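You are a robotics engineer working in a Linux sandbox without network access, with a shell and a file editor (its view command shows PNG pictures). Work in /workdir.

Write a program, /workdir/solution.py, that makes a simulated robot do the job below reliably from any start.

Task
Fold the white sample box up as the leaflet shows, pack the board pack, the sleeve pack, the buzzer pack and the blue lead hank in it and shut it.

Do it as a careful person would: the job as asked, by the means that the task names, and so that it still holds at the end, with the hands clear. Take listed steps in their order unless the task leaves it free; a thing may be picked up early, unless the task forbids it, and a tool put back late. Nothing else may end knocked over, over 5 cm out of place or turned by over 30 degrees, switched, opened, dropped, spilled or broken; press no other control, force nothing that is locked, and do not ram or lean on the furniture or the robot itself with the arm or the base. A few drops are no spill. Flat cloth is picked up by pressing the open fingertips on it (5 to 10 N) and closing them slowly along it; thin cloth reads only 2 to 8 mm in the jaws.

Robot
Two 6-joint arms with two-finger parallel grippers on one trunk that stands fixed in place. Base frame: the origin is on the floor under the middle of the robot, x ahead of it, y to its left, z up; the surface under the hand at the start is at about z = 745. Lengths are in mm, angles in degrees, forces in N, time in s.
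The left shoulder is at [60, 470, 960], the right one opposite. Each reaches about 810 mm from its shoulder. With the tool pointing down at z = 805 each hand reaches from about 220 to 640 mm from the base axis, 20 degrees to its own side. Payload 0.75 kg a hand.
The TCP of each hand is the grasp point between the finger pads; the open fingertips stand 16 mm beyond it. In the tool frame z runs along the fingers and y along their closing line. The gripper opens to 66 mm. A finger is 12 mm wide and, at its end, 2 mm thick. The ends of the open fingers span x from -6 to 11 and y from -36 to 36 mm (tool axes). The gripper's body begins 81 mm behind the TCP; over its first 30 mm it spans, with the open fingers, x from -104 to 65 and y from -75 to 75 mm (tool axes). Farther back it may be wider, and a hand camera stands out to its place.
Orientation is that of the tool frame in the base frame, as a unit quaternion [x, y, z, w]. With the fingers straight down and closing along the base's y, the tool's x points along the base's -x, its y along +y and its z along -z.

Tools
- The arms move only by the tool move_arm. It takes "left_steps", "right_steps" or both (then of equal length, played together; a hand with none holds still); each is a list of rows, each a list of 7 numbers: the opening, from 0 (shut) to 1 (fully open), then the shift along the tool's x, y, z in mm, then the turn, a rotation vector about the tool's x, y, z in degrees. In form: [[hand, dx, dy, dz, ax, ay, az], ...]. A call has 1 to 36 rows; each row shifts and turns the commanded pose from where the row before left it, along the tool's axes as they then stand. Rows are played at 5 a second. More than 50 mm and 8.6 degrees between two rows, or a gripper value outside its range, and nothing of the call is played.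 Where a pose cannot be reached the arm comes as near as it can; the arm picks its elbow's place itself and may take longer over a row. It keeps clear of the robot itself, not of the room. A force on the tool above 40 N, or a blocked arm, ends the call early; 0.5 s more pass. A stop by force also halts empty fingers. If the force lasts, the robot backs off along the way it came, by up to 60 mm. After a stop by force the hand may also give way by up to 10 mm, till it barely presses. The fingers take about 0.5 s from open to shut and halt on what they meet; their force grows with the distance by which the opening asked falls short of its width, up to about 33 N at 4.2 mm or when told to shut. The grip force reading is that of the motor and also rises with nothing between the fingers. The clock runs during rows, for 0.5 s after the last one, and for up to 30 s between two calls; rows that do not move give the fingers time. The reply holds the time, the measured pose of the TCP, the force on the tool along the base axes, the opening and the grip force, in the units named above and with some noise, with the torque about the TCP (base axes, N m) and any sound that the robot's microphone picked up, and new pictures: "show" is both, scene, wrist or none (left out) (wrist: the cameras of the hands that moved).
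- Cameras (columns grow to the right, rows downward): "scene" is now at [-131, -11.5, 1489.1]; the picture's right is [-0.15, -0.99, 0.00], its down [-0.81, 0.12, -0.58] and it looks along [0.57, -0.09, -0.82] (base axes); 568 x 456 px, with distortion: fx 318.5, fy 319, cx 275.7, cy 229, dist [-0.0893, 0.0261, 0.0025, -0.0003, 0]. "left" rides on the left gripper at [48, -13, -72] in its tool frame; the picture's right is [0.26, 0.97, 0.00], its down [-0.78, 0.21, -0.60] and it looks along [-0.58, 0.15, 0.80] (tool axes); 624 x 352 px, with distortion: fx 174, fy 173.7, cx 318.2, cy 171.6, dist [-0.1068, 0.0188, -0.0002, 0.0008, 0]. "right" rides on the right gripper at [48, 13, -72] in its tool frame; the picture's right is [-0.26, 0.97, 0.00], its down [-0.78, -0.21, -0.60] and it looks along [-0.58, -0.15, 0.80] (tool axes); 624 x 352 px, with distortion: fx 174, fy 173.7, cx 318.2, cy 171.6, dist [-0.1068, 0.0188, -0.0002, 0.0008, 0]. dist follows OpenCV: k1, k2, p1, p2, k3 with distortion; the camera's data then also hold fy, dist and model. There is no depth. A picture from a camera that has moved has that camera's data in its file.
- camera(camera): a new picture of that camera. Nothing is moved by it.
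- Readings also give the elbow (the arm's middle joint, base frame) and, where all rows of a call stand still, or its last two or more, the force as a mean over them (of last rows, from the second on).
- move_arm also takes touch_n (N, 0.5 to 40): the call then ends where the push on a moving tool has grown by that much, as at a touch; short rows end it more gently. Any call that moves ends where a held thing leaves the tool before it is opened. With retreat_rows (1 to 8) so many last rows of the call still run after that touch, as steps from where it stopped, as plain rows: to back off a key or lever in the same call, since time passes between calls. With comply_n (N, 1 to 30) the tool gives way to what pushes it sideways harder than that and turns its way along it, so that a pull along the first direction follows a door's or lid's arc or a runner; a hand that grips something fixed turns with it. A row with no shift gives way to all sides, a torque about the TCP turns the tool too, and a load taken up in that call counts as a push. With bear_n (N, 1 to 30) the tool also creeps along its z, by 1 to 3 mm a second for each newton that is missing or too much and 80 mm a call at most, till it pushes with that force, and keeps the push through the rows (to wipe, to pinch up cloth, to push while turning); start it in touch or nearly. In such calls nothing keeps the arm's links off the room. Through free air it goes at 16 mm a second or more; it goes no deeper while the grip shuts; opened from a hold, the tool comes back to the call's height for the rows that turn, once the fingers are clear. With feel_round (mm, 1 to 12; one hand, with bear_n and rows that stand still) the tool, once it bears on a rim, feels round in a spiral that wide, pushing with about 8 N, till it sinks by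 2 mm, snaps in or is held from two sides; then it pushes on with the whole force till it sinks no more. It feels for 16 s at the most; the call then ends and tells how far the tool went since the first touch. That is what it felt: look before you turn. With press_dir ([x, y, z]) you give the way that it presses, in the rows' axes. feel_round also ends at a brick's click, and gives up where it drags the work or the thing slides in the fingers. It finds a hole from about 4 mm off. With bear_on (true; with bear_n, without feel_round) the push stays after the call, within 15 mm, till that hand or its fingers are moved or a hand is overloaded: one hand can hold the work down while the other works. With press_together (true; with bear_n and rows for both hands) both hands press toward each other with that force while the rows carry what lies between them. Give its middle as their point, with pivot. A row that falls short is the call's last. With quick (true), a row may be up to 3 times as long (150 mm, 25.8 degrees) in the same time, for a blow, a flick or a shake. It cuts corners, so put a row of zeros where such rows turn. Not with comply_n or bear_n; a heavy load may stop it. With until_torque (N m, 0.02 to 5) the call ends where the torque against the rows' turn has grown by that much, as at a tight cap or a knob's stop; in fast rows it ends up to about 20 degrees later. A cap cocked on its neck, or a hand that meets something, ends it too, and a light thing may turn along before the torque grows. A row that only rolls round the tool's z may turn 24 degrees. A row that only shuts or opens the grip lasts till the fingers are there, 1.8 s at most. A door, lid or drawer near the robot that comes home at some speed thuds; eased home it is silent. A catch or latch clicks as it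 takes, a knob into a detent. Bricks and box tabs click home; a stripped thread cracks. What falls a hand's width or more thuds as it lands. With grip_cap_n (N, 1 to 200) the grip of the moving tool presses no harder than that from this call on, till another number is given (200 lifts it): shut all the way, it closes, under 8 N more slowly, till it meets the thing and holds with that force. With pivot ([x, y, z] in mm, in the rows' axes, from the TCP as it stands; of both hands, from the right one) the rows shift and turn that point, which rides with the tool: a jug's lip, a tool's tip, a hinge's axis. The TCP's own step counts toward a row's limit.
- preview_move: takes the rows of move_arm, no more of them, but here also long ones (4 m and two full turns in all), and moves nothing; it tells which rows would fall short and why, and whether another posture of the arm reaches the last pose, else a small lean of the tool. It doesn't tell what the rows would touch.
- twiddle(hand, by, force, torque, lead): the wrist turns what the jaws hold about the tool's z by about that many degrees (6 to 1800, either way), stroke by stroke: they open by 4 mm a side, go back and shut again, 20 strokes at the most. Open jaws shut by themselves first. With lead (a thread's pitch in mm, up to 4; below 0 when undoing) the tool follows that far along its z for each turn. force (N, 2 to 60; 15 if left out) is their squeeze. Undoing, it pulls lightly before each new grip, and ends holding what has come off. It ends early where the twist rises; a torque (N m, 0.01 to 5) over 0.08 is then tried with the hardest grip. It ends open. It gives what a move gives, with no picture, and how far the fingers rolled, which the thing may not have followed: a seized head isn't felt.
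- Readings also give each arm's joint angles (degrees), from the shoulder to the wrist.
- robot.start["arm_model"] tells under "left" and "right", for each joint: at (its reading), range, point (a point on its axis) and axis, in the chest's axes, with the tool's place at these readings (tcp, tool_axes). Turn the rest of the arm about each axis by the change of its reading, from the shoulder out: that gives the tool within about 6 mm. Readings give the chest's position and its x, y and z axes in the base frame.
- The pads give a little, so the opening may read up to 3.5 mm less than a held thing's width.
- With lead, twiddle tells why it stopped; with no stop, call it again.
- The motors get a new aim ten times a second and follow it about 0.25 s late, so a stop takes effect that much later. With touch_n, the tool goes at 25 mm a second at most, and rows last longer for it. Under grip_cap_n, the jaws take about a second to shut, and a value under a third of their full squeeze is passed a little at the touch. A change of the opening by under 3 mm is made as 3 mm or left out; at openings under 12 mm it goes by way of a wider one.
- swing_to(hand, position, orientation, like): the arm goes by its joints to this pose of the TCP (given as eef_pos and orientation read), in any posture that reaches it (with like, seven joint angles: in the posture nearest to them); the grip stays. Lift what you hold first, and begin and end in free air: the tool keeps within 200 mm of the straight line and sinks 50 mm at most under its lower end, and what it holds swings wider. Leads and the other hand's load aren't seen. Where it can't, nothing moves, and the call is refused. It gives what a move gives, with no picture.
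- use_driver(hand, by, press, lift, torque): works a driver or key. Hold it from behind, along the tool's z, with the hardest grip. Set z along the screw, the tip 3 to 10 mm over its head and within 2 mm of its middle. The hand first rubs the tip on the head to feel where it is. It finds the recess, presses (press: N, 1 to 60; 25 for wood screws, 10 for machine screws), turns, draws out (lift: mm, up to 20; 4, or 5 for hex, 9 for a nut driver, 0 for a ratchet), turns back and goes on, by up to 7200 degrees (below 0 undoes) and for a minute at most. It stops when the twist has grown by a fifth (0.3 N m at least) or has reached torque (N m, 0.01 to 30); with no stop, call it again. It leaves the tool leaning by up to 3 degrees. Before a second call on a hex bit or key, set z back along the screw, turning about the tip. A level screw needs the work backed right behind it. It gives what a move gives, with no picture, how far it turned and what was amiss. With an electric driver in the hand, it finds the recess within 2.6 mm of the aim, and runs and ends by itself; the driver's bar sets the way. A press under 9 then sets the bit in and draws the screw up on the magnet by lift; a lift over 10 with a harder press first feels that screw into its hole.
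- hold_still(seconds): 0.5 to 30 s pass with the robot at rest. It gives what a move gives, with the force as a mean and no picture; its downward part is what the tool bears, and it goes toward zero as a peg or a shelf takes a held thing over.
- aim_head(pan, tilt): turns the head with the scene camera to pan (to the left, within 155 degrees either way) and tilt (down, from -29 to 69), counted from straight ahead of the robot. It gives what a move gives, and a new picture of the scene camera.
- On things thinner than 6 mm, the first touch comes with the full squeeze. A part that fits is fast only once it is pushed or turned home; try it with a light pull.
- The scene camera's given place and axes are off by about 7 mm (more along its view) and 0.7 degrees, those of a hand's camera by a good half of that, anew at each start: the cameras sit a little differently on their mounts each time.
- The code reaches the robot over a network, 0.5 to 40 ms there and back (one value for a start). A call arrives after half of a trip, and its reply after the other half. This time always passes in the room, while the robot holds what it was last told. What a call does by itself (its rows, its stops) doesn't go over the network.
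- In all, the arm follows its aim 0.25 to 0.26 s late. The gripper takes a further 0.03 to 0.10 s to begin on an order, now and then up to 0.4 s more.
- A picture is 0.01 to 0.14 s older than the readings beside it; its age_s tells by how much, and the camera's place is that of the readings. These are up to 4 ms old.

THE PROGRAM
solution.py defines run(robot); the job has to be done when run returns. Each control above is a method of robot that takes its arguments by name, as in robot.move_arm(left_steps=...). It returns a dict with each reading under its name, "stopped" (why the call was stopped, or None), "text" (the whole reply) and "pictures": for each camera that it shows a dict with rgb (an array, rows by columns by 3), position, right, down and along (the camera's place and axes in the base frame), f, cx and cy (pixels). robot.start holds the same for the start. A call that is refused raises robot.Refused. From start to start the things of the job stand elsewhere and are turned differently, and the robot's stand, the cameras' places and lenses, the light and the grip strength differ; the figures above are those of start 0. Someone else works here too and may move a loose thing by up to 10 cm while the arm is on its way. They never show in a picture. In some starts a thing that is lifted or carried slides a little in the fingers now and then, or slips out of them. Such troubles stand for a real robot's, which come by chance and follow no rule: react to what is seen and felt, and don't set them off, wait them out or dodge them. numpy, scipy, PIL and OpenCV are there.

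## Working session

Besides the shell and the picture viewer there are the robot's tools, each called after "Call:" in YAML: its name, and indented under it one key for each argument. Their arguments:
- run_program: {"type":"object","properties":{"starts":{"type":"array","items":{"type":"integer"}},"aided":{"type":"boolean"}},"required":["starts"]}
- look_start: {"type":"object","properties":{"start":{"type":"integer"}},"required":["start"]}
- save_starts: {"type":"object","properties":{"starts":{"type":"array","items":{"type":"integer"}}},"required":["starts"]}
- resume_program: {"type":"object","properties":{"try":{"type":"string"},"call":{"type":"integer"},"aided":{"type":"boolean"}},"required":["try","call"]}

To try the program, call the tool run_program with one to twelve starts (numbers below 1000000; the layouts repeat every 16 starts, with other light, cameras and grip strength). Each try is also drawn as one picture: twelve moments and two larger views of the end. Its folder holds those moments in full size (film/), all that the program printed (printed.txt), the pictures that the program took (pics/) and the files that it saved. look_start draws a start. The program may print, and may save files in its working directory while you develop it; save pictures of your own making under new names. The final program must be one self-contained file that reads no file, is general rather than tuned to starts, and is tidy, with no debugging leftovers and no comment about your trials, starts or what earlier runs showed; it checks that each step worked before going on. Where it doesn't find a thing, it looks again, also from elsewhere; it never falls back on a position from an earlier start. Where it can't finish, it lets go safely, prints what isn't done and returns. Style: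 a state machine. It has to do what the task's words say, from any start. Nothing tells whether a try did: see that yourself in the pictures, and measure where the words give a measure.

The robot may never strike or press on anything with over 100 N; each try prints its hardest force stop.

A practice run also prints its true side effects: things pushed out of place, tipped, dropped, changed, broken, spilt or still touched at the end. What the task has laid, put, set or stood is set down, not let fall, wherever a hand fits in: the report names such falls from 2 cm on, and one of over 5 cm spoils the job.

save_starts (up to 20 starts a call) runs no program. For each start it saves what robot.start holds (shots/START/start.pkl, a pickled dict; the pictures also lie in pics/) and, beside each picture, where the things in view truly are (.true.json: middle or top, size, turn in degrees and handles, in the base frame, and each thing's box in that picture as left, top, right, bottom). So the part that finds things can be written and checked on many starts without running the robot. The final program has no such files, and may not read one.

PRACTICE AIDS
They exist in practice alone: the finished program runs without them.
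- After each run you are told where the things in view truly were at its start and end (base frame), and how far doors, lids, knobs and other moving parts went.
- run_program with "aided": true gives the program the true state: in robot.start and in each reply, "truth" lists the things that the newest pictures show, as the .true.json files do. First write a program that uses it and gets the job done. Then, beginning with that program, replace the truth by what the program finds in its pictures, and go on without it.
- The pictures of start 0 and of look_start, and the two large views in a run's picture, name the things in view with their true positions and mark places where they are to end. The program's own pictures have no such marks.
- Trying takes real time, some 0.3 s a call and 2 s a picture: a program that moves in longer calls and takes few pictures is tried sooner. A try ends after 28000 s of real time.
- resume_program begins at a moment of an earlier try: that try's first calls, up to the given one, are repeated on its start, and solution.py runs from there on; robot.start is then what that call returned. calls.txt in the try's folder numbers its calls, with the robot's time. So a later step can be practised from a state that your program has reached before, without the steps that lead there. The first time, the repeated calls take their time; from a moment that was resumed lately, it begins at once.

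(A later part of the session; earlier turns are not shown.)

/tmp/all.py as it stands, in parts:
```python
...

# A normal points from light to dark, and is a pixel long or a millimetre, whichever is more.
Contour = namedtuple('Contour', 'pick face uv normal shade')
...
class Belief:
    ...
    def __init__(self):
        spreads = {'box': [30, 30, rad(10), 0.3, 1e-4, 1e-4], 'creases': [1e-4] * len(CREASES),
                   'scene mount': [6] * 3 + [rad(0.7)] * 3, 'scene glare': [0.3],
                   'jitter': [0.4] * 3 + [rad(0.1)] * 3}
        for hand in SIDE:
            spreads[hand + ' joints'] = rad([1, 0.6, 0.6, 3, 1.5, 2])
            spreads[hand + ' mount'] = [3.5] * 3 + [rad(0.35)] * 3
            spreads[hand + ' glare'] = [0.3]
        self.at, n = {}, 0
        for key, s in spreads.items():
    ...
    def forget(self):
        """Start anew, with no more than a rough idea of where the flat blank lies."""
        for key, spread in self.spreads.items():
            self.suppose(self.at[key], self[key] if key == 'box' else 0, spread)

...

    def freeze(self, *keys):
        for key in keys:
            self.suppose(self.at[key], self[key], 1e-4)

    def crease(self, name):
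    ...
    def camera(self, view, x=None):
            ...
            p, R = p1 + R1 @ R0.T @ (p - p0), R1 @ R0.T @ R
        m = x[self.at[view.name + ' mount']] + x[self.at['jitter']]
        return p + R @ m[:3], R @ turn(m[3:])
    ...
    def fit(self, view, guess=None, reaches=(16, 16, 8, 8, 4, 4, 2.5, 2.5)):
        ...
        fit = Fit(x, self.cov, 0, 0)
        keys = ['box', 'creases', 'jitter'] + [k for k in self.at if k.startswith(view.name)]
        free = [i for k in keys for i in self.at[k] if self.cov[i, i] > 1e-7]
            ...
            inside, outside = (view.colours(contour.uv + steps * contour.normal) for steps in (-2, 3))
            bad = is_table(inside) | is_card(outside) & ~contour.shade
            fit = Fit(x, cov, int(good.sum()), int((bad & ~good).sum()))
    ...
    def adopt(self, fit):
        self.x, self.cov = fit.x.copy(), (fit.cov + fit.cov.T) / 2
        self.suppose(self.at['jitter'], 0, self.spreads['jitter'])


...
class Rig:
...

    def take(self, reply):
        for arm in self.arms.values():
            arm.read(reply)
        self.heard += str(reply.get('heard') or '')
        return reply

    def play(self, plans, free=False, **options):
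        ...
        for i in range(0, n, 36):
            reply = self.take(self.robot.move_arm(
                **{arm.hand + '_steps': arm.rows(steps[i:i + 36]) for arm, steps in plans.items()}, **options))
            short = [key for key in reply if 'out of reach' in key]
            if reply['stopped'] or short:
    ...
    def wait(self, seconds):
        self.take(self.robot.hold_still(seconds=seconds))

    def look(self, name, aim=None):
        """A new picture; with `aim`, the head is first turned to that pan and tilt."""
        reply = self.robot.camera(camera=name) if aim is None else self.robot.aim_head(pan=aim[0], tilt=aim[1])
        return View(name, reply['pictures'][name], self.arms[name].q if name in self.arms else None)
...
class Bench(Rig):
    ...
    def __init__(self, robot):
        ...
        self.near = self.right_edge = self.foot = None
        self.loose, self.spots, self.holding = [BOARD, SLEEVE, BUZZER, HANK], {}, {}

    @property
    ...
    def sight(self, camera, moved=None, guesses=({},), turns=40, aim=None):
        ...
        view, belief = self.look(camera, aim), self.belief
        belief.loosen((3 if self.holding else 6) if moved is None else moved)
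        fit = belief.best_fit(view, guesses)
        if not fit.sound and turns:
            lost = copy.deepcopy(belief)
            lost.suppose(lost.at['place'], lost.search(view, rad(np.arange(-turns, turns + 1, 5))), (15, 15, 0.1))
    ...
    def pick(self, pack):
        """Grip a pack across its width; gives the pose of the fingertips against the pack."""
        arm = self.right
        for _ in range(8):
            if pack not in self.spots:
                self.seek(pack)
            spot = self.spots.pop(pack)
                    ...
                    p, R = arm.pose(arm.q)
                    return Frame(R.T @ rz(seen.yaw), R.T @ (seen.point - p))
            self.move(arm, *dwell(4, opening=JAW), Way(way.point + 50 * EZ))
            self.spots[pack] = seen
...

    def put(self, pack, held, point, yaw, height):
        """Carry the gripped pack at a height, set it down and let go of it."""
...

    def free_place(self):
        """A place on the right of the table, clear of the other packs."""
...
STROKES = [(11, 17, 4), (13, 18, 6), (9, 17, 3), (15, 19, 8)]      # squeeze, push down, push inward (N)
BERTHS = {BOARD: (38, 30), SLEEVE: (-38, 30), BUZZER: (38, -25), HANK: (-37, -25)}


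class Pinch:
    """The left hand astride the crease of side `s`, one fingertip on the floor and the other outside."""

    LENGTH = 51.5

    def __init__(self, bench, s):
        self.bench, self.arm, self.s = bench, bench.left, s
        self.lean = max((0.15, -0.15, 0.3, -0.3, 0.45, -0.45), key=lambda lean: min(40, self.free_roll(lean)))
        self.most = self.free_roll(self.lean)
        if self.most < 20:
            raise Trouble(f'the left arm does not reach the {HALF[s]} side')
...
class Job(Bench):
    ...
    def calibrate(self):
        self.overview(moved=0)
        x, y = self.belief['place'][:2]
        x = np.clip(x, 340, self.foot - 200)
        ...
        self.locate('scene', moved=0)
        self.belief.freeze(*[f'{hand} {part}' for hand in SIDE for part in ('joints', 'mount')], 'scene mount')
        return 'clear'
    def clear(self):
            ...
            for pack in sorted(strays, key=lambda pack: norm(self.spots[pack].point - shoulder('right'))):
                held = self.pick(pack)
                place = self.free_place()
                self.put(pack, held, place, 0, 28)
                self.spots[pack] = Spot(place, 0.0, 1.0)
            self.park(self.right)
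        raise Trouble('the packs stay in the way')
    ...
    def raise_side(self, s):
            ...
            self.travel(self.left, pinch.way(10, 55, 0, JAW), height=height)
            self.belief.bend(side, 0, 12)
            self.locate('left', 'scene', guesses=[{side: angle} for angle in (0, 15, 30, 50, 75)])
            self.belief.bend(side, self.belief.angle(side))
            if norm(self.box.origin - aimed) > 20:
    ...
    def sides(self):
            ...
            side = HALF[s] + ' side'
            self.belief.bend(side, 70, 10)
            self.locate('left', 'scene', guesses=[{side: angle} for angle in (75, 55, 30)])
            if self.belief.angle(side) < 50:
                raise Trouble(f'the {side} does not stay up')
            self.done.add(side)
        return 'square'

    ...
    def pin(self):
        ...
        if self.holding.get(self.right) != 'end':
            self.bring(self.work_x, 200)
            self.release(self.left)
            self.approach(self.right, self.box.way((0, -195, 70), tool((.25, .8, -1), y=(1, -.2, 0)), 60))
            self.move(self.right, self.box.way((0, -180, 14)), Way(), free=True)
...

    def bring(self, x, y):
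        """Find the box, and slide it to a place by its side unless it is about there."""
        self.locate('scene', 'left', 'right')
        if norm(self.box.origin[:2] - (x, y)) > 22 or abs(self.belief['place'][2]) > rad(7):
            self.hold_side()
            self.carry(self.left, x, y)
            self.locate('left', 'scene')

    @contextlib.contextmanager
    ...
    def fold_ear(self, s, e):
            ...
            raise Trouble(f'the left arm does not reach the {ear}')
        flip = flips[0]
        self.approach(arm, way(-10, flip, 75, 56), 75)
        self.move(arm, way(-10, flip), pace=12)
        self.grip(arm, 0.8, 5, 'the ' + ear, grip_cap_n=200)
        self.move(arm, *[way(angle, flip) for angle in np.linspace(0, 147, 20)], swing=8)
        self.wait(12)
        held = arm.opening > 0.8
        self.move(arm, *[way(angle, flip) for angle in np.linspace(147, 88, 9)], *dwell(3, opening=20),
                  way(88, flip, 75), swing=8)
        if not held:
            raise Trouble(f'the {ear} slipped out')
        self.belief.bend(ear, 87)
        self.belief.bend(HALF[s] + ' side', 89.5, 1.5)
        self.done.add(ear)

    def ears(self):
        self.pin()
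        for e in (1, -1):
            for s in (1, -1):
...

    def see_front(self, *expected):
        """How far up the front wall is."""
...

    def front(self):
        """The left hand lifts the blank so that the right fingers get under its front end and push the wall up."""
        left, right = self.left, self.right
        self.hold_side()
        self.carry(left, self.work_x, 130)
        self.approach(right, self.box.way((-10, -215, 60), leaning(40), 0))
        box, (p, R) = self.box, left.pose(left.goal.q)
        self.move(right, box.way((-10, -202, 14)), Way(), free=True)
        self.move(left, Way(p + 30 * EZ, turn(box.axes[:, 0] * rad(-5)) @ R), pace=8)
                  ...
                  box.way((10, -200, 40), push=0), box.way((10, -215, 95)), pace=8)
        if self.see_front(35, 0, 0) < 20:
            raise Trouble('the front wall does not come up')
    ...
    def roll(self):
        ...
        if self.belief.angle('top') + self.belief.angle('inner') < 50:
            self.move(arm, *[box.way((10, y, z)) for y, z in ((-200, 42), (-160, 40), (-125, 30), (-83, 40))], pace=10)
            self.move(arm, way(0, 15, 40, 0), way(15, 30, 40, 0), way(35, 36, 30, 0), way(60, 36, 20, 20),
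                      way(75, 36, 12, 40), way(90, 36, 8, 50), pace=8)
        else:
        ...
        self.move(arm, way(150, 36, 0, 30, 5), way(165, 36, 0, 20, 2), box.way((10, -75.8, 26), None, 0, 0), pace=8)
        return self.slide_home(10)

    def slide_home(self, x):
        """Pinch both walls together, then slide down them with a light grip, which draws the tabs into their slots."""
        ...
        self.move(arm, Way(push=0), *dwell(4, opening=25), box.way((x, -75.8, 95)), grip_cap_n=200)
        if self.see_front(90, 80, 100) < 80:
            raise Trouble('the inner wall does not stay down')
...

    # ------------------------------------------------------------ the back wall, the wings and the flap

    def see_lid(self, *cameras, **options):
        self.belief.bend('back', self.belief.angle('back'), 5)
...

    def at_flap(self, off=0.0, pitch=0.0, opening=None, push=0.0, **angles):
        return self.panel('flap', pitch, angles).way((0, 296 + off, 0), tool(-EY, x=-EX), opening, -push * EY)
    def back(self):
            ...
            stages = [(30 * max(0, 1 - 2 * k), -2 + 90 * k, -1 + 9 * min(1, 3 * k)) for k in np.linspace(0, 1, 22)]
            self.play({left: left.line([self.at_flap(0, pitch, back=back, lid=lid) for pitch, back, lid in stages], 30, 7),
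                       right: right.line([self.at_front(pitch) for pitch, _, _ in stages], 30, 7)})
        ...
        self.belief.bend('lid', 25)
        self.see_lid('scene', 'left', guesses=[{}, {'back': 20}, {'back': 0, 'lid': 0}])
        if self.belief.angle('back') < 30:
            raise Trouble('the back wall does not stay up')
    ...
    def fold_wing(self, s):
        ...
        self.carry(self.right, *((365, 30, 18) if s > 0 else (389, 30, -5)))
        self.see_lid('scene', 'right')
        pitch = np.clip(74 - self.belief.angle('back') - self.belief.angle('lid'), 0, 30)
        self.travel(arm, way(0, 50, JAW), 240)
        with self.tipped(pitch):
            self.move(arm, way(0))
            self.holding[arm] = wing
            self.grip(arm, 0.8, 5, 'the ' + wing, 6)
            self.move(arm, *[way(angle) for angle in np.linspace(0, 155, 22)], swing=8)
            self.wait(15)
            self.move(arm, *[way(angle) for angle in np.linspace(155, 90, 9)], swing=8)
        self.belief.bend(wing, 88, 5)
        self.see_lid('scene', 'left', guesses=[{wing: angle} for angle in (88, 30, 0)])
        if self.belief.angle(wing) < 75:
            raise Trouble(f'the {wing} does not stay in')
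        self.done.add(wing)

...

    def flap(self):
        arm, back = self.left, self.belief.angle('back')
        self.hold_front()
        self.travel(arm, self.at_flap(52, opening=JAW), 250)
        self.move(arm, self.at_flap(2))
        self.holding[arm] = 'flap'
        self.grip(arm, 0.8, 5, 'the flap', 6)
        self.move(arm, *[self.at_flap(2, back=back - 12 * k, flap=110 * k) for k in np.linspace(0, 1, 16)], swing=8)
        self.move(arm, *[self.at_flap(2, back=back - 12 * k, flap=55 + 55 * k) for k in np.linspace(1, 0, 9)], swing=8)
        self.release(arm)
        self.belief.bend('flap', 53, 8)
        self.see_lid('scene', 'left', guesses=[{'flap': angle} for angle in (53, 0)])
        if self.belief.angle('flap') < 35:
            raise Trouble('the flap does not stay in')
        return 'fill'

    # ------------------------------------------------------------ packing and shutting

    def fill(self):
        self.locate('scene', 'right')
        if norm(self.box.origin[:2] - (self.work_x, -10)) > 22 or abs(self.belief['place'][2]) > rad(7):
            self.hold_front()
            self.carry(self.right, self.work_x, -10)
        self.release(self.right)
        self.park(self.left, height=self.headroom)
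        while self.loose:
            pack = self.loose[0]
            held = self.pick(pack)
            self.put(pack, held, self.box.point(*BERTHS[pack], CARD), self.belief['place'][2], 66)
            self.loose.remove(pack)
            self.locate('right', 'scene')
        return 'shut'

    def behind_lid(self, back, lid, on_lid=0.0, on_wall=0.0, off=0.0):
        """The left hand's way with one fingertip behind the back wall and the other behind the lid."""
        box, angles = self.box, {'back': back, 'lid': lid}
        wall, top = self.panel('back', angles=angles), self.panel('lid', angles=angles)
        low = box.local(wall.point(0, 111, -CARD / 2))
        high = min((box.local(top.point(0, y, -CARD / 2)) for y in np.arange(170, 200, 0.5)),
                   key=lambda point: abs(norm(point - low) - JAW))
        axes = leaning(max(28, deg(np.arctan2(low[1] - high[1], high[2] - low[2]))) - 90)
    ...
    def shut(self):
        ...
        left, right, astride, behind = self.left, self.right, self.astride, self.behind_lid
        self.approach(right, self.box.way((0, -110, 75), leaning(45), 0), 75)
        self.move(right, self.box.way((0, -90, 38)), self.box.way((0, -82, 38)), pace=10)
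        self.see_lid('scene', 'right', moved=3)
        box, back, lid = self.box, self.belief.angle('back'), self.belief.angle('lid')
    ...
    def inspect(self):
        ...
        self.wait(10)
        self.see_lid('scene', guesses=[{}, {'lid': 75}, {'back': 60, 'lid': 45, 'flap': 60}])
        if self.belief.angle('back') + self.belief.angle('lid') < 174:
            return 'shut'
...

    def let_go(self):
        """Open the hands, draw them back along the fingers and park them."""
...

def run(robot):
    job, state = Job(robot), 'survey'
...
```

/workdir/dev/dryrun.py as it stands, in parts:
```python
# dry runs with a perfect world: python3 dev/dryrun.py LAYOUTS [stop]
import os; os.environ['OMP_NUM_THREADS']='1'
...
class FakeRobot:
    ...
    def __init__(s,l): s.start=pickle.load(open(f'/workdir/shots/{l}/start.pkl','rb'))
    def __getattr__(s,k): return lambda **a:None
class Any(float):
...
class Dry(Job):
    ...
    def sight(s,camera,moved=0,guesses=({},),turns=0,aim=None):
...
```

```bash
cd /workdir; python3 - <<'E'
import sys; sys.path.insert(0,'dev'); from ed import *
sub(B,("""                   'scene mount': [6] * 3 + [rad(0.7)] * 3, 'scene glare': [0.3],
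                   'jitter': [0.4] * 3 + [rad(0.1)] * 3}
""","""                   'scene mount': [6] * 3 + [rad(0.7)] * 3}
"""),
("""            spreads[hand + ' glare'] = [0.3]
""","""        for camera in CAMERAS:
            spreads[camera + ' glare'] = [0.3]
            spreads[camera + ' jitter'] = V(0.4, 0.4, 0.4, *rad([0.1] * 3))
"""),
("x[self.at['jitter']]","x[self.at[view.name + ' jitter']]"),
("['box', 'creases', 'jitter'] + [k","['box', 'creases'] + [k"),
("""        self.suppose(self.at['jitter'], 0, self.spreads['jitter'])
""","""        for camera in CAMERAS:
            key = camera + ' jitter'
            self.suppose(self.at[key], 0, self.spreads[key] * (2.5 if self.calibrated and camera in SIDE else 1))
"""),
("""    def freeze(self, *keys):
        for key in keys:
            self.suppose(self.at[key], self[key], 1e-4)
""",'''    def freeze(self):
        """Take the arms' and cameras' errors as known. What is left of them is put down to each picture's jitter."""
        self.calibrated = True
        for key in self.at:
            if key.endswith(('joints', 'mount')):
                self.suppose(self.at[key], self[key], 1e-4)
'''),
('''        for key, spread in self.spreads.items():
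            self.suppose(self.at[key], self[key] if''','''        self.calibrated = False
        for key, spread in self.spreads.items():
            self.suppose(self.at[key], self[key] if'''),
("bad = is_table(inside) | is_card(outside) & ~contour.shade","bad = (is_table(inside) | is_card(outside)) & ~contour.shade"),
("# A normal points","CAMERAS = 'scene', 'left', 'right'\n\n# A normal points"))
sub(E,("self.belief.freeze(*[f'{hand} {part}' for hand in SIDE for part in ('joints', 'mount')], 'scene mount')","self.belief.freeze()"))
# harness: beliefs are stored whole; old records are converted
sub('dev/h.py',("b=Belief(); b.x,b.cov,b.backdrop=r['x'],r['cov'],r['backdrop']; out[r['n']]=(View(r['name'],{**r['pic'],'rgb':cv2.imdecode(r['png'],1)},r['q']),b,r['truth'])",
"b=Belief(); setb(b,r); v=View(r['name'],{**r['pic'],'rgb':cv2.imdecode(r['png'],1)},r['q']); v.rec=r; out[r['n']]=(v,b,r['truth'])"),
("def rundir(r)","""def setb(b,r):
    if 'belief' in r: vars(b).update(copy.deepcopy(r['belief'])); return
    old=['box','creases','scene mount','scene glare',None,'left joints','left mount','left glare','right joints','right mount','right glare']; n=0; I=[];O=[]
    for k in old:
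        m=6 if k is None else len(b.at[k])
        if k: I+=list(b.at[k]); O+=range(n,n+m)
        n+=m
    b.x[I]=r['x'][O]; b.cov[np.ix_(I,I)]=r['cov'][np.ix_(O,O)]; b.backdrop=r['backdrop']; b.calibrated=b.cov[b.at['left mount'][0],b.at['left mount'][0]]<1e-6; b.adopt(Fit(b.x,b.cov,0,0))
    for k in CREASES:
        i=b.crease(k)
        if b.cov[i,i]>1e-7: b.creep[i]=rad(4 if 'ear' in k else 1)
        elif 'ear' in k and b.angle(k): b.creep[i]=rad(1.5)
def rundir(r)"""),
("q=v.q,x=b.x,cov=b.cov,backdrop=b.backdrop,","q=v.q,belief=vars(b),"),
("x=s.belief.x,cov=s.belief.cov,backdrop=s.belief.backdrop,n=","belief=vars(s.belief),n="),
("b=s.belief; b.x,b.cov,b.backdrop=st['x'],st['cov'],st['backdrop']; s.robot.n","setb(s.belief,st); s.robot.n"),
("'o',a.opening,s.watch())","'o',a.opening,'F',round(norm(s.robot.last[a.hand+'_contact_force'])),s.watch())"))
between('dev/ev.py',"        J=[float","        b.loosen(10","")
E
python3 dev/ev.py 053_start0 053_start1 053_start3 053_start5 045 049 051 | cut -c1-100
```

```text
053_start0 median [2.1 0.2 0.1] time 0.18
   219 fold_wing right [ 0.8 -0.5  0.5] (20, 1) UNSOUND | old [ 3.2 -2.8  0.1] None
   257 fold_wing scene [ 3.5  0.1 -0.2] (150, 3)  | old [ 0.1 -2.2  0.5] None
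053_start1 median [-0.9  0.3 -0.3] time 0.16
   265 fold_wing right [-0.7 -0.9 -0.2] (26, 2) UNSOUND | old [-0.3 -1.3 -0. ] None
053_start3 median [1.1 3.7 0.5] time 0.15
053_start5 median [ 3.9 -1.8 -0.2] time 0.13
045 median [-1.4  0.9 -0.2] time 0.18
   180 roll right [-2.2 -5.  -0.5] (169, 2)  | old [-0.8 -6.7 -0. ] (121, 2)
049 median [-3.9  1.1 -0. ] time 0.13
051 median [-3.3  0.6 -0.2] time 0.2
new 157 [1.11 1.17 0.21] old 138 [1.55 1.57 0.33]
```

```bash
cd /workdir; python3 - <<'E'
import sys; sys.path.insert(0,'dev'); from ed import *
# ---- bench
sub(D,("""        belief.loosen((3 if self.holding else 6) if moved is None else moved)
""","""        belief.loosen((3 if self.holding else 6) if moved is None else moved)
        for name in set().union(*guesses):
            belief.bend(name, belief.angle(name), 7)
"""),
("""        self.loose, self.spots, self.holding = [BOARD, SLEEVE, BUZZER, HANK], {}, {}
""","""        self.holding = {}       # arm: the part of the box that it holds
        self.spots = {}         # pack: where it lies on the table
        self.packed = {}        # pack: where it lies in the box's frame
        self.load = None        # the pack in the right hand, and its frame at the fingertips

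    @property
    def loose(self):
        return [pack for pack in (BOARD, SLEEVE, BUZZER, HANK) if pack not in self.packed]
"""),
('''"""Grip a pack across its width; gives the pose of the fingertips against the pack."""''','''"""Grip a pack across its width."""'''),
("""                    return Frame(R.T @ rz(seen.yaw), R.T @ (seen.point - p))
""","""                    self.load = pack, Frame(R.T @ rz(seen.yaw), R.T @ (seen.point - p))
                    return
"""))
between(D,"    def put(self","    def free_place",'''    def over_place(self, point, yaw, height):
        """The way that has the gripped pack at a height over a place."""
        (pack, held), arm = self.load, self.right
        R, tip = arm.pose(arm.goal.q)[1], TIP + held.origin
        lengthwise = rz(yaw) if (R @ held.axes)[:, 0] @ rz(yaw)[:, 0] > 0 else rz(yaw + np.pi)
        axes = arm.eased(point, lengthwise @ held.axes.T, tip)
        tilt = np.abs((axes @ held.axes)[2, :2]) @ (pack.length / 2, pack.width / 2)
        return Way(point + EZ * (height + tilt), axes, tip=tip)

    def hover(self, point, yaw, height):
        """Lift the gripped pack and carry it over a place."""
        pack, way, p = self.load[0], self.over_place(point, yaw, height), self.right.pose(self.right.goal.q)[0]
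        self.move(self.right, Way(V(*p[:2], point[2] + height + 4)), way, Way(), swing=6)
        if self.right.opening < pack.width - 10:
            raise Trouble(f'the {pack.name} slipped out')

    def set_down(self, point, yaw, height):
        """Set the gripped pack down on a place, let go of it and rise to a height."""
        arm, pack, way = self.right, self.load[0], self.over_place(point, yaw, 0)
        self.move(arm, way._replace(point=way.point + 12 * EZ), Way(), pace=12)
        self.move(arm, way._replace(point=way.point + arm.lag() * [1, 1, 0]), Way(push=-2 * EZ), Way(), pace=5)
        self.load = None
        self.move(arm, *dwell(4, opening=pack.width + 7, push=0), way._replace(point=way.point + height * EZ),
                  pace=12, grip_cap_n=200)

    def put_aside(self, height):
        pack, place = self.load[0], self.free_place()
        self.hover(place, 0, height)
        self.set_down(place, 0, 36)
        self.spots[pack] = Spot(place, 0.0, 1.0)

''')
# ---- job
sub(E,("""BERTHS = {BOARD: (38, 30), SLEEVE: (-38, 30), BUZZER: (38, -25), HANK: (-37, -25)}
""",'''BERTHS = {BOARD: (38, 30), SLEEVE: (-38, 30), BUZZER: (38, -25), HANK: (-37, -25)}


def angles_of(crease, *angles):
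    """Guesses at a crease, after the one that it is as believed."""
    return [{}] + [{crease: angle} for angle in angles]


LOCKED = {'front': 89.6, 'top': 79, 'inner': 101}
FRONTS = [{}, LOCKED] + [dict(zip(LOCKED, shape)) for shape in ((0, 0, 0), (35, 0, 0), (50, 46, 52))]
LIDS = [{}] + [{'back': back, 'lid': lid} for back, lid in ((0, 0), (20, 10), (37, 25), (60, 50), (80, 70), (89, 92))]
DOUBTS = {'front': FRONTS, 'roll': FRONTS, 'lock': FRONTS, 'back': LIDS, 'shut': LIDS, 'inspect': LIDS}
'''),
("""        self.overview(moved=0)
        x, y =""","""        self.belief.forget()
        self.overview(moved=0, turns=180)
        x, y ="""),
("""                held = self.pick(pack)
                place = self.free_place()
                self.put(pack, held, place, 0, 28)
                self.spots[pack] = Spot(place, 0.0, 1.0)
""","""                self.pick(pack)
                self.put_aside(28)
"""),
("""            self.belief.bend(side, 0, 12)
            self.locate('left', 'scene', guesses=[{side: angle} for angle in (0, 15, 30, 50, 75)])
""","""            self.locate('left', 'scene', guesses=angles_of(side, 0, 15, 30, 50, 75))
"""),
("""            self.belief.bend(side, 70, 10)
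            self.locate('left', 'scene', guesses=[{side: angle} for angle in (75, 55, 30)])
""","""            self.belief.bend(side, 75)
            self.locate('left', 'scene', guesses=angles_of(side, 55, 30))
"""),
("""                raise Trouble(f'the {side} does not stay up')
""","""                raise Trouble(f'the {side} does not stay up')
            self.belief.bend(side, self.belief.angle(side), 3)
"""),
("""    def bring(self, x, y):
        \"\"\"Find the box, and slide it to a place by its side unless it is about there.\"\"\"
        self.locate('scene', 'left', 'right')
        if norm(self.box.origin[:2] - (x, y)) > 22 or abs(self.belief['place'][2]) > rad(7):
            self.hold_side()
            self.carry(self.left, x, y)
            self.locate('left', 'scene')
""","""    def bring(self, arm, x, y):
        \"\"\"Find the box, and slide it to a place unless it is about there.\"\"\"
        self.locate('scene', 'left', 'right')
        if norm(self.box.origin[:2] - (x, y)) > 22 or abs(self.belief['place'][2]) > rad(7):
            (self.hold_side if arm is self.left else self.hold_front)()
            self.carry(arm, x, y)
            self.locate('scene', arm.hand)
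        self.release(arm)
"""),
("""            self.bring(self.work_x, 200)
            self.release(self.left)
""","""            self.bring(self.left, self.work_x, 200)
"""))
between(E,"        flip = flips[0]\n","    def ears(self)",'''        flip = flips[0]
        self.approach(arm, way(-10, flip, 75, 56), 75, guesses=angles_of(ear, 30, 60, 88))
        start = max(-10, self.belief.angle(ear))
        self.move(arm, way(start, flip, 75), way(start, flip), pace=12, swing=8)
        self.grip(arm, 0.8, 5, 'the ' + ear, grip_cap_n=200)
        self.move(arm, *[way(angle, flip) for angle in np.linspace(start, 147, 21)], swing=8)
        self.wait(12)
        self.belief.bend(ear, 87 if arm.opening > 0.8 else 45)
        self.belief.bend(HALF[s] + ' side', 89.5, 1.5)
        self.move(arm, *[way(angle, flip) for angle in np.linspace(147, 88, 9)], *dwell(3, opening=20),
                  way(88, flip, 75), swing=8)
        self.locate('left', 'scene', guesses=angles_of(ear, 45, -20))
        if self.belief.angle(ear) < 75:
            raise Trouble(f'the {ear} does not stay in')
        self.belief.bend(ear, 87.5, 1.5)
        self.done.add(ear)

''')
between(E,"    def see_front(self","    def front(self)",'''    def see_front(self, expected):
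        """How far up the front wall is."""
        self.locate('right', 'scene', guesses=[expected] + FRONTS[1:])
        return self.belief.angle('front')

''')
sub(E,("""        left, right = self.left, self.right
        self.hold_side()
        self.carry(left, self.work_x, 130)
""","""        left, right = self.left, self.right
        if self.belief.angle('front') > 20:
            return 'roll'
        self.hold_side()
        self.carry(left, self.work_x, 130)
"""),
("if self.see_front(35, 0, 0) < 20:","if self.see_front({'front': 35}) < 20:"),
("""        arm = self.right
        self.hold_side()
        self.carry(self.left, self.work_x, 25)
""","""        arm, front = self.right, self.belief.angle('front')
        if not 20 <= front < 80:
            return 'front' if front < 20 else 'lock'
        self.hold_side()
        self.carry(self.left, self.work_x, 25)
"""),
("""            self.move(arm, *[box.way((10, y, z)) for y, z in ((-200, 42), (-160, 40), (-125, 30), (-83, 40))], pace=10)
            self.move(arm, way(0, 15, 40, 0), way(15, 30, 40, 0), way(35, 36, 30, 0), way(60, 36, 20, 20),
""","""            # The fingertips keep to the inner wall's face, since they would catch in a crease.
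            sweep = [(130, front - 11)] + [(80, angle) for angle in np.linspace(front - 11, 86, 6)]
            self.move(arm, *[box.way((10, -79 - r * np.cos(rad(a)), r * np.sin(rad(a)))) for r, a in sweep], pace=10)
            self.move(arm, way(15, 31, 40, 0), way(35, 36, 30, 0), way(60, 36, 20, 20),
"""),
("""        return self.slide_home(10)
""","""        self.slide_home(10)
        return 'lock'
"""))
between(E,"        if self.see_front(90, 80, 100) < 80:","    # ------------------------------------------------------------ the back wall",'''        if self.see_front(LOCKED) < 80:
            raise Trouble('the inner wall does not stay down')

    def lock(self):
        """Unless both tabs have clicked, slide the inner wall home over each."""
        for x in (-40, 40):
            if self.heard.count('click') < 2:
                self.hold_side()
                self.approach(self.right, self.box.way((x, -75.8, 80), leaning(0), 36), guesses=FRONTS)
                if self.belief.angle('front') < 80:
                    return 'roll'
                self.move(self.right, self.box.way((x, -75.8, 26)), pace=12)
                self.slide_home(x)
        for name, angle in LOCKED.items():
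            self.belief.bend(name, angle)
        return 'back'

''')
between(E,"    def see_lid(self","    def at_flap(self","")
between(E,"        left, right = self.left, self.right\n        self.hold_front()","            self.play({left: left.line([self.at_flap",'''        left, right, back, lid = self.left, self.right, self.belief.angle('back') - 2, self.belief.angle('lid') - 1
        if back > 30:
            return 'wings'
        self.hold_front()
        self.carry(right, 389, 25)
        pitch = np.clip(27 - back - lid, 0, 30)
        self.travel(left, self.at_flap(55, pitch, JAW, back=back, lid=lid), max(140, self.headroom))
        with self.tipped(pitch):
            self.move(left, self.at_flap(0, pitch, back=back, lid=lid))
            self.holding[left] = 'flap'
            self.grip(left, 0.8, 5, 'the flap', 6)
            stages = [(pitch * max(0, 1 - 2 * k), back + (88 - back) * k, lid + (8 - lid) * min(1, 3 * k))
                      for k in np.linspace(0, 1, 22)]
''')
sub(E,("""        self.see_lid('scene', 'left', guesses=[{}, {'back': 20}, {'back': 0, 'lid': 0}])
""","""        self.locate('scene', 'left', guesses=LIDS[:3])
"""),
("""        self.see_lid('scene', 'right')
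        pitch = np.clip(74 - self.belief.angle('back') - self.belief.angle('lid'), 0, 30)
        self.travel(arm, way(0, 50, JAW), 240)
        with self.tipped(pitch):
            self.move(arm, way(0))
""","""        self.locate('scene', 'right', guesses=angles_of(wing, 45, 88))
        start, pitch = self.belief.angle(wing), np.clip(74 - self.belief.angle('back') - self.belief.angle('lid'), 0, 30)
        self.travel(arm, way(start, 50, JAW), 240)
        with self.tipped(pitch):
            self.move(arm, way(start))
"""),
("np.linspace(0, 155, 22)","np.linspace(start, 155, 22)"),
("""        self.belief.bend(wing, 88, 5)
        self.see_lid('scene', 'left', guesses=[{wing: angle} for angle in (88, 30, 0)])
        if self.belief.angle(wing) < 75:
            raise Trouble(f'the {wing} does not stay in')
""","""        self.belief.bend(wing, 88)
        self.locate('scene', 'left', guesses=angles_of(wing, 30, 0))
        if self.belief.angle(wing) < 75:
            raise Trouble(f'the {wing} does not stay in')
        self.belief.bend(wing, 87.5, 1.5)
"""))
between(E,"    def flap(self)","    def behind_lid",'''    def flap(self):
        arm = self.left
        self.hold_front()
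        self.carry(self.right, 389, 30, -5)
        self.locate('scene', 'right', guesses=angles_of('flap', 25, 53))
        back, start = self.belief.angle('back'), self.belief.angle('flap')
        if start > 40:
            return 'fill'
        self.travel(arm, self.at_flap(52, opening=JAW), 250)
        self.move(arm, self.at_flap(2))
        self.holding[arm] = 'flap'
        self.grip(arm, 0.8, 5, 'the flap', 6)
        self.move(arm, *[self.at_flap(2, back=back - 12 * k, flap=start + (110 - start) * k)
                         for k in np.linspace(0, 1, 16)], swing=8)
        self.move(arm, *[self.at_flap(2, back=back - 12 * k, flap=55 + 55 * k) for k in np.linspace(1, 0, 9)], swing=8)
        self.release(arm)
        self.belief.bend('flap', 53)
        self.locate('scene', 'left', guesses=angles_of('flap', 0))
        if self.belief.angle('flap') < 35:
            raise Trouble('the flap does not stay in')
        return 'fill'

    # ------------------------------------------------------------ packing and shutting

    def check_in(self, pack):
        """Look into the box with the right hand's camera, and note the pack if it lies there."""
        view = self.sight('right') or self.look('right')
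        middle, taken = self.box.origin[:2], [self.box.point(*place) for place in self.packed.values()]
        spot = find_pack(self.belief, view, pack, middle - (72, 62), middle + (72, 62), 1.5, CARD, taken)
        if spot.score > PACK_SEEN:
            self.packed[pack] = self.box.local(spot.point)
        return pack in self.packed

    def stow(self, pack):
        """Put a pack in its berth, after seeing that the box is still there."""
        self.pick(pack)
        self.done.add(pack)
        for _ in range(3):
            aimed = self.box.point(*BERTHS[pack], CARD)
            self.hover(aimed, self.belief['place'][2], 63)
            self.locate('right', 'scene')
            if norm(self.box.point(*BERTHS[pack], CARD) - aimed) < 12:
                self.set_down(self.box.point(*BERTHS[pack], CARD), self.belief['place'][2], 71)
                if self.check_in(pack):
                    return
                break
        raise Trouble(f'the {pack.name} is not in the box')

    def fill(self):
        self.bring(self.right, self.work_x, -10)
        self.park(self.left, height=self.headroom)
        for pack in self.loose:
            if pack in self.done:
                self.travel(self.right, self.box.way((0, -10, 110), DOWN, JAW), 110)
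            if not (pack in self.done and self.check_in(pack)):
                self.stow(pack)
        return 'shut'

''')
sub(E,("""        self.approach(right, self.box.way((0, -110, 75), leaning(45), 0), 75)
""","""        self.bring(right, self.work_x, -10)
        self.approach(right, self.box.way((0, -110, 75), leaning(45), 0), 75)
"""),
("self.see_lid('scene', 'right', moved=3)","self.locate('scene', 'right', moved=3)"),
("""        self.see_lid('scene', guesses=[{}, {'lid': 75}, {'back': 60, 'lid': 45, 'flap': 60}])
""","""        self.overview(guesses=LIDS)
"""))
between(Z,"    def let_go","def run(",'''    # ------------------------------------------------------------ going from state to state

    def let_go(self):
        """Set down what is carried, open the hands, draw them back along the fingers and park them."""
        if self.load and abs(self.right.opening - self.load[0].width) < 10:
            with contextlib.suppress(*SETBACKS):
                self.put_aside(66)
        self.load = None
        self.holding.clear()
        for arm in (self.right, self.left):
            p, R = arm.pose(arm.goal.q)
            for ways in (dwell(4, opening=min(JAW, arm.opening + 20), push=0), [Way(p - 50 * R[:, 2])]):
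                with contextlib.suppress(*SETBACKS):
                    self.move(arm, *ways, pace=12, grip_cap_n=200)
        for arm in (self.right, self.left):
            with contextlib.suppress(*SETBACKS):
                self.park(arm, height=self.headroom)

    def step(self, state):
        """Carry out a state and give the next one. After trouble, let go and see how the box is now."""
        self.tries[state] += 1
        try:
            return getattr(self, state)()
        except Trouble as trouble:
            self.note(state, trouble)
        self.let_go()
        with contextlib.suppress(Trouble):
            self.overview(moved=12, guesses=DOUBTS.get(state, [{}]))
        return state

    @staticmethod
    def note(state, trouble):
        print(f'{state}: {trouble}')


'''.replace('*SETBACKS','Trouble'))
sub(C,("""    def take(self, reply):
        for arm in self.arms.values():
            arm.read(reply)
        self.heard += str(reply.get('heard') or '')
        return reply
""","""    def call(self, control, **arguments):
        try:
            reply = getattr(self.robot, control)(**arguments)
        except self.robot.Refused as refusal:
            raise Trouble(f'{control} was refused: {refusal}') from None
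        self.heard += str(reply.get('heard') or '')
        return reply

    def take(self, reply):
        for arm in self.arms.values():
            arm.read(reply)
        return reply
"""),
("""            reply = self.take(self.robot.move_arm(
                **{arm.hand + '_steps': arm.rows(steps[i:i + 36]) for arm, steps in plans.items()}, **options))
""","""            rows = {arm.hand + '_steps': arm.rows(steps[i:i + 36]) for arm, steps in plans.items()}
            reply = self.take(self.call('move_arm', **rows, **options))
"""),
("self.take(self.robot.hold_still(seconds=seconds))","self.take(self.call('hold_still', seconds=seconds))"),
("reply = self.robot.camera(camera=name) if aim is None else self.robot.aim_head(pan=aim[0], tilt=aim[1])","reply = self.call('camera', camera=name) if aim is None else self.call('aim_head', pan=aim[0], tilt=aim[1])"))
# ---- harness
sub('dev/h.py',("'left','right','loose','spots','holding')}","'left','right','packed','spots','holding','load','done')}"),
("loose=[p.name for p in s.loose],spots","packed={p.name:v for p,v in s.packed.items()},done=[getattr(k,'name',k) for k in s.done],spots"),
("    def load(s,st):","    def load_(s,st):"),("return s.load(st)","return s.load_(st)"),
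("s.loose=[PACKS[n] for n in st['loose']]; s.spots","s.packed={PACKS[n]:v for n,v in st.get('packed',{}).items()}; s.done={PACKS.get(k,k) for k in st.get('done',s.done)}; s.spots"),
("'wait','approach','see_lid',","'wait','approach','see_front','overview','call',"))
sub('dev/dryrun.py',("    def __getattr__(s,k): return lambda **a:None","    def __getattr__(s,k): return lambda **a:{}"),
("""        g=dict(guesses[-1 if any(k.endswith('side') for k in guesses[0]) else 0])
        for k in g:
            if k.endswith('side') and len(guesses)==5: g[k]=(0,15,32)[s.strokes%3]; s.strokes+=1
""","""        g=dict(guesses[0])
        for k in guesses[-1]:
            if k.endswith('side') and len(guesses)==6: g[k]=(0,15,32)[s.strokes%3]; s.strokes+=1
"""),("if w.startswith('put'):","if w.startswith(('hover','set_down')):"),
("    def pick(s,p): s.cur=p; return super().pick(p)","    def pick(s,p): s.cur=p; return super().pick(p)"))
between('dev/dryrun.py',"    def put(s","CHECK=not","    def set_down(s,point,yaw,h): p=s.load[0]; super().set_down(point,yaw,h); s.true[p]=Spot(point,yaw,1)\n")
E
python3 dev/dryrun.py 0,7,13 2>&1 | tail -40
```

```text
layout 0
   drag:963 {'r mount-leaflet': 10}
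   drag:964 {'r mount-leaflet': 6}
   fold_over:1133 {'l rail-table': 11, 'l rail-floor': 10}
   fold_over:1133 {'l rail-floor': 12}
   pin:1265 {'r mount-table': 11}
   fold_ear:1347 {'l mount-r cam': 5}
   release:1272 {'r mount-table': 11}
   shut:1607 {'l rail-flap': 2, 'l cam-lid': 2, 'l rail-lid': 2, 'l mount-lid': 1, 'l body-lid': 1, 'l mount-right wing': 1, 'l body-flap': 1}
layout 7
   fold_over:1133 {'l rail-table': 11, 'l rail-floor': 10}
   pin:1265 {'r mount-table': 11}
   fold_ear:1347 {'l mount-r cam': 5}
   release:1272 {'r mount-table': 11}
   set_down:1023 {'r rail-left wing': 11}
   set_down:1025 {'r rail-left wing': 11}
   shut:1607 {'l rail-flap': 2, 'l cam-lid': 2, 'l rail-lid': 2, 'l mount-lid': 1, 'l body-lid': 1, 'l mount-right wing': 1, 'l body-flap': 1}
layout 13
   fold_over:1133 {'l rail-floor': 12}
   fold_over:1133 {'l rail-table': 11, 'l rail-floor': 10}
   pin:1265 {'r mount-table': 11}
   fold_ear:1347 {'l mount-r cam': 5}
   release:1272 {'r mount-table': 11}
   shut:1607 {'l rail-flap': 2, 'l cam-lid': 2, 'l rail-lid': 2, 'l mount-lid': 1, 'l body-lid': 1, 'l mount-right wing': 1, 'l body-flap': 1}
```

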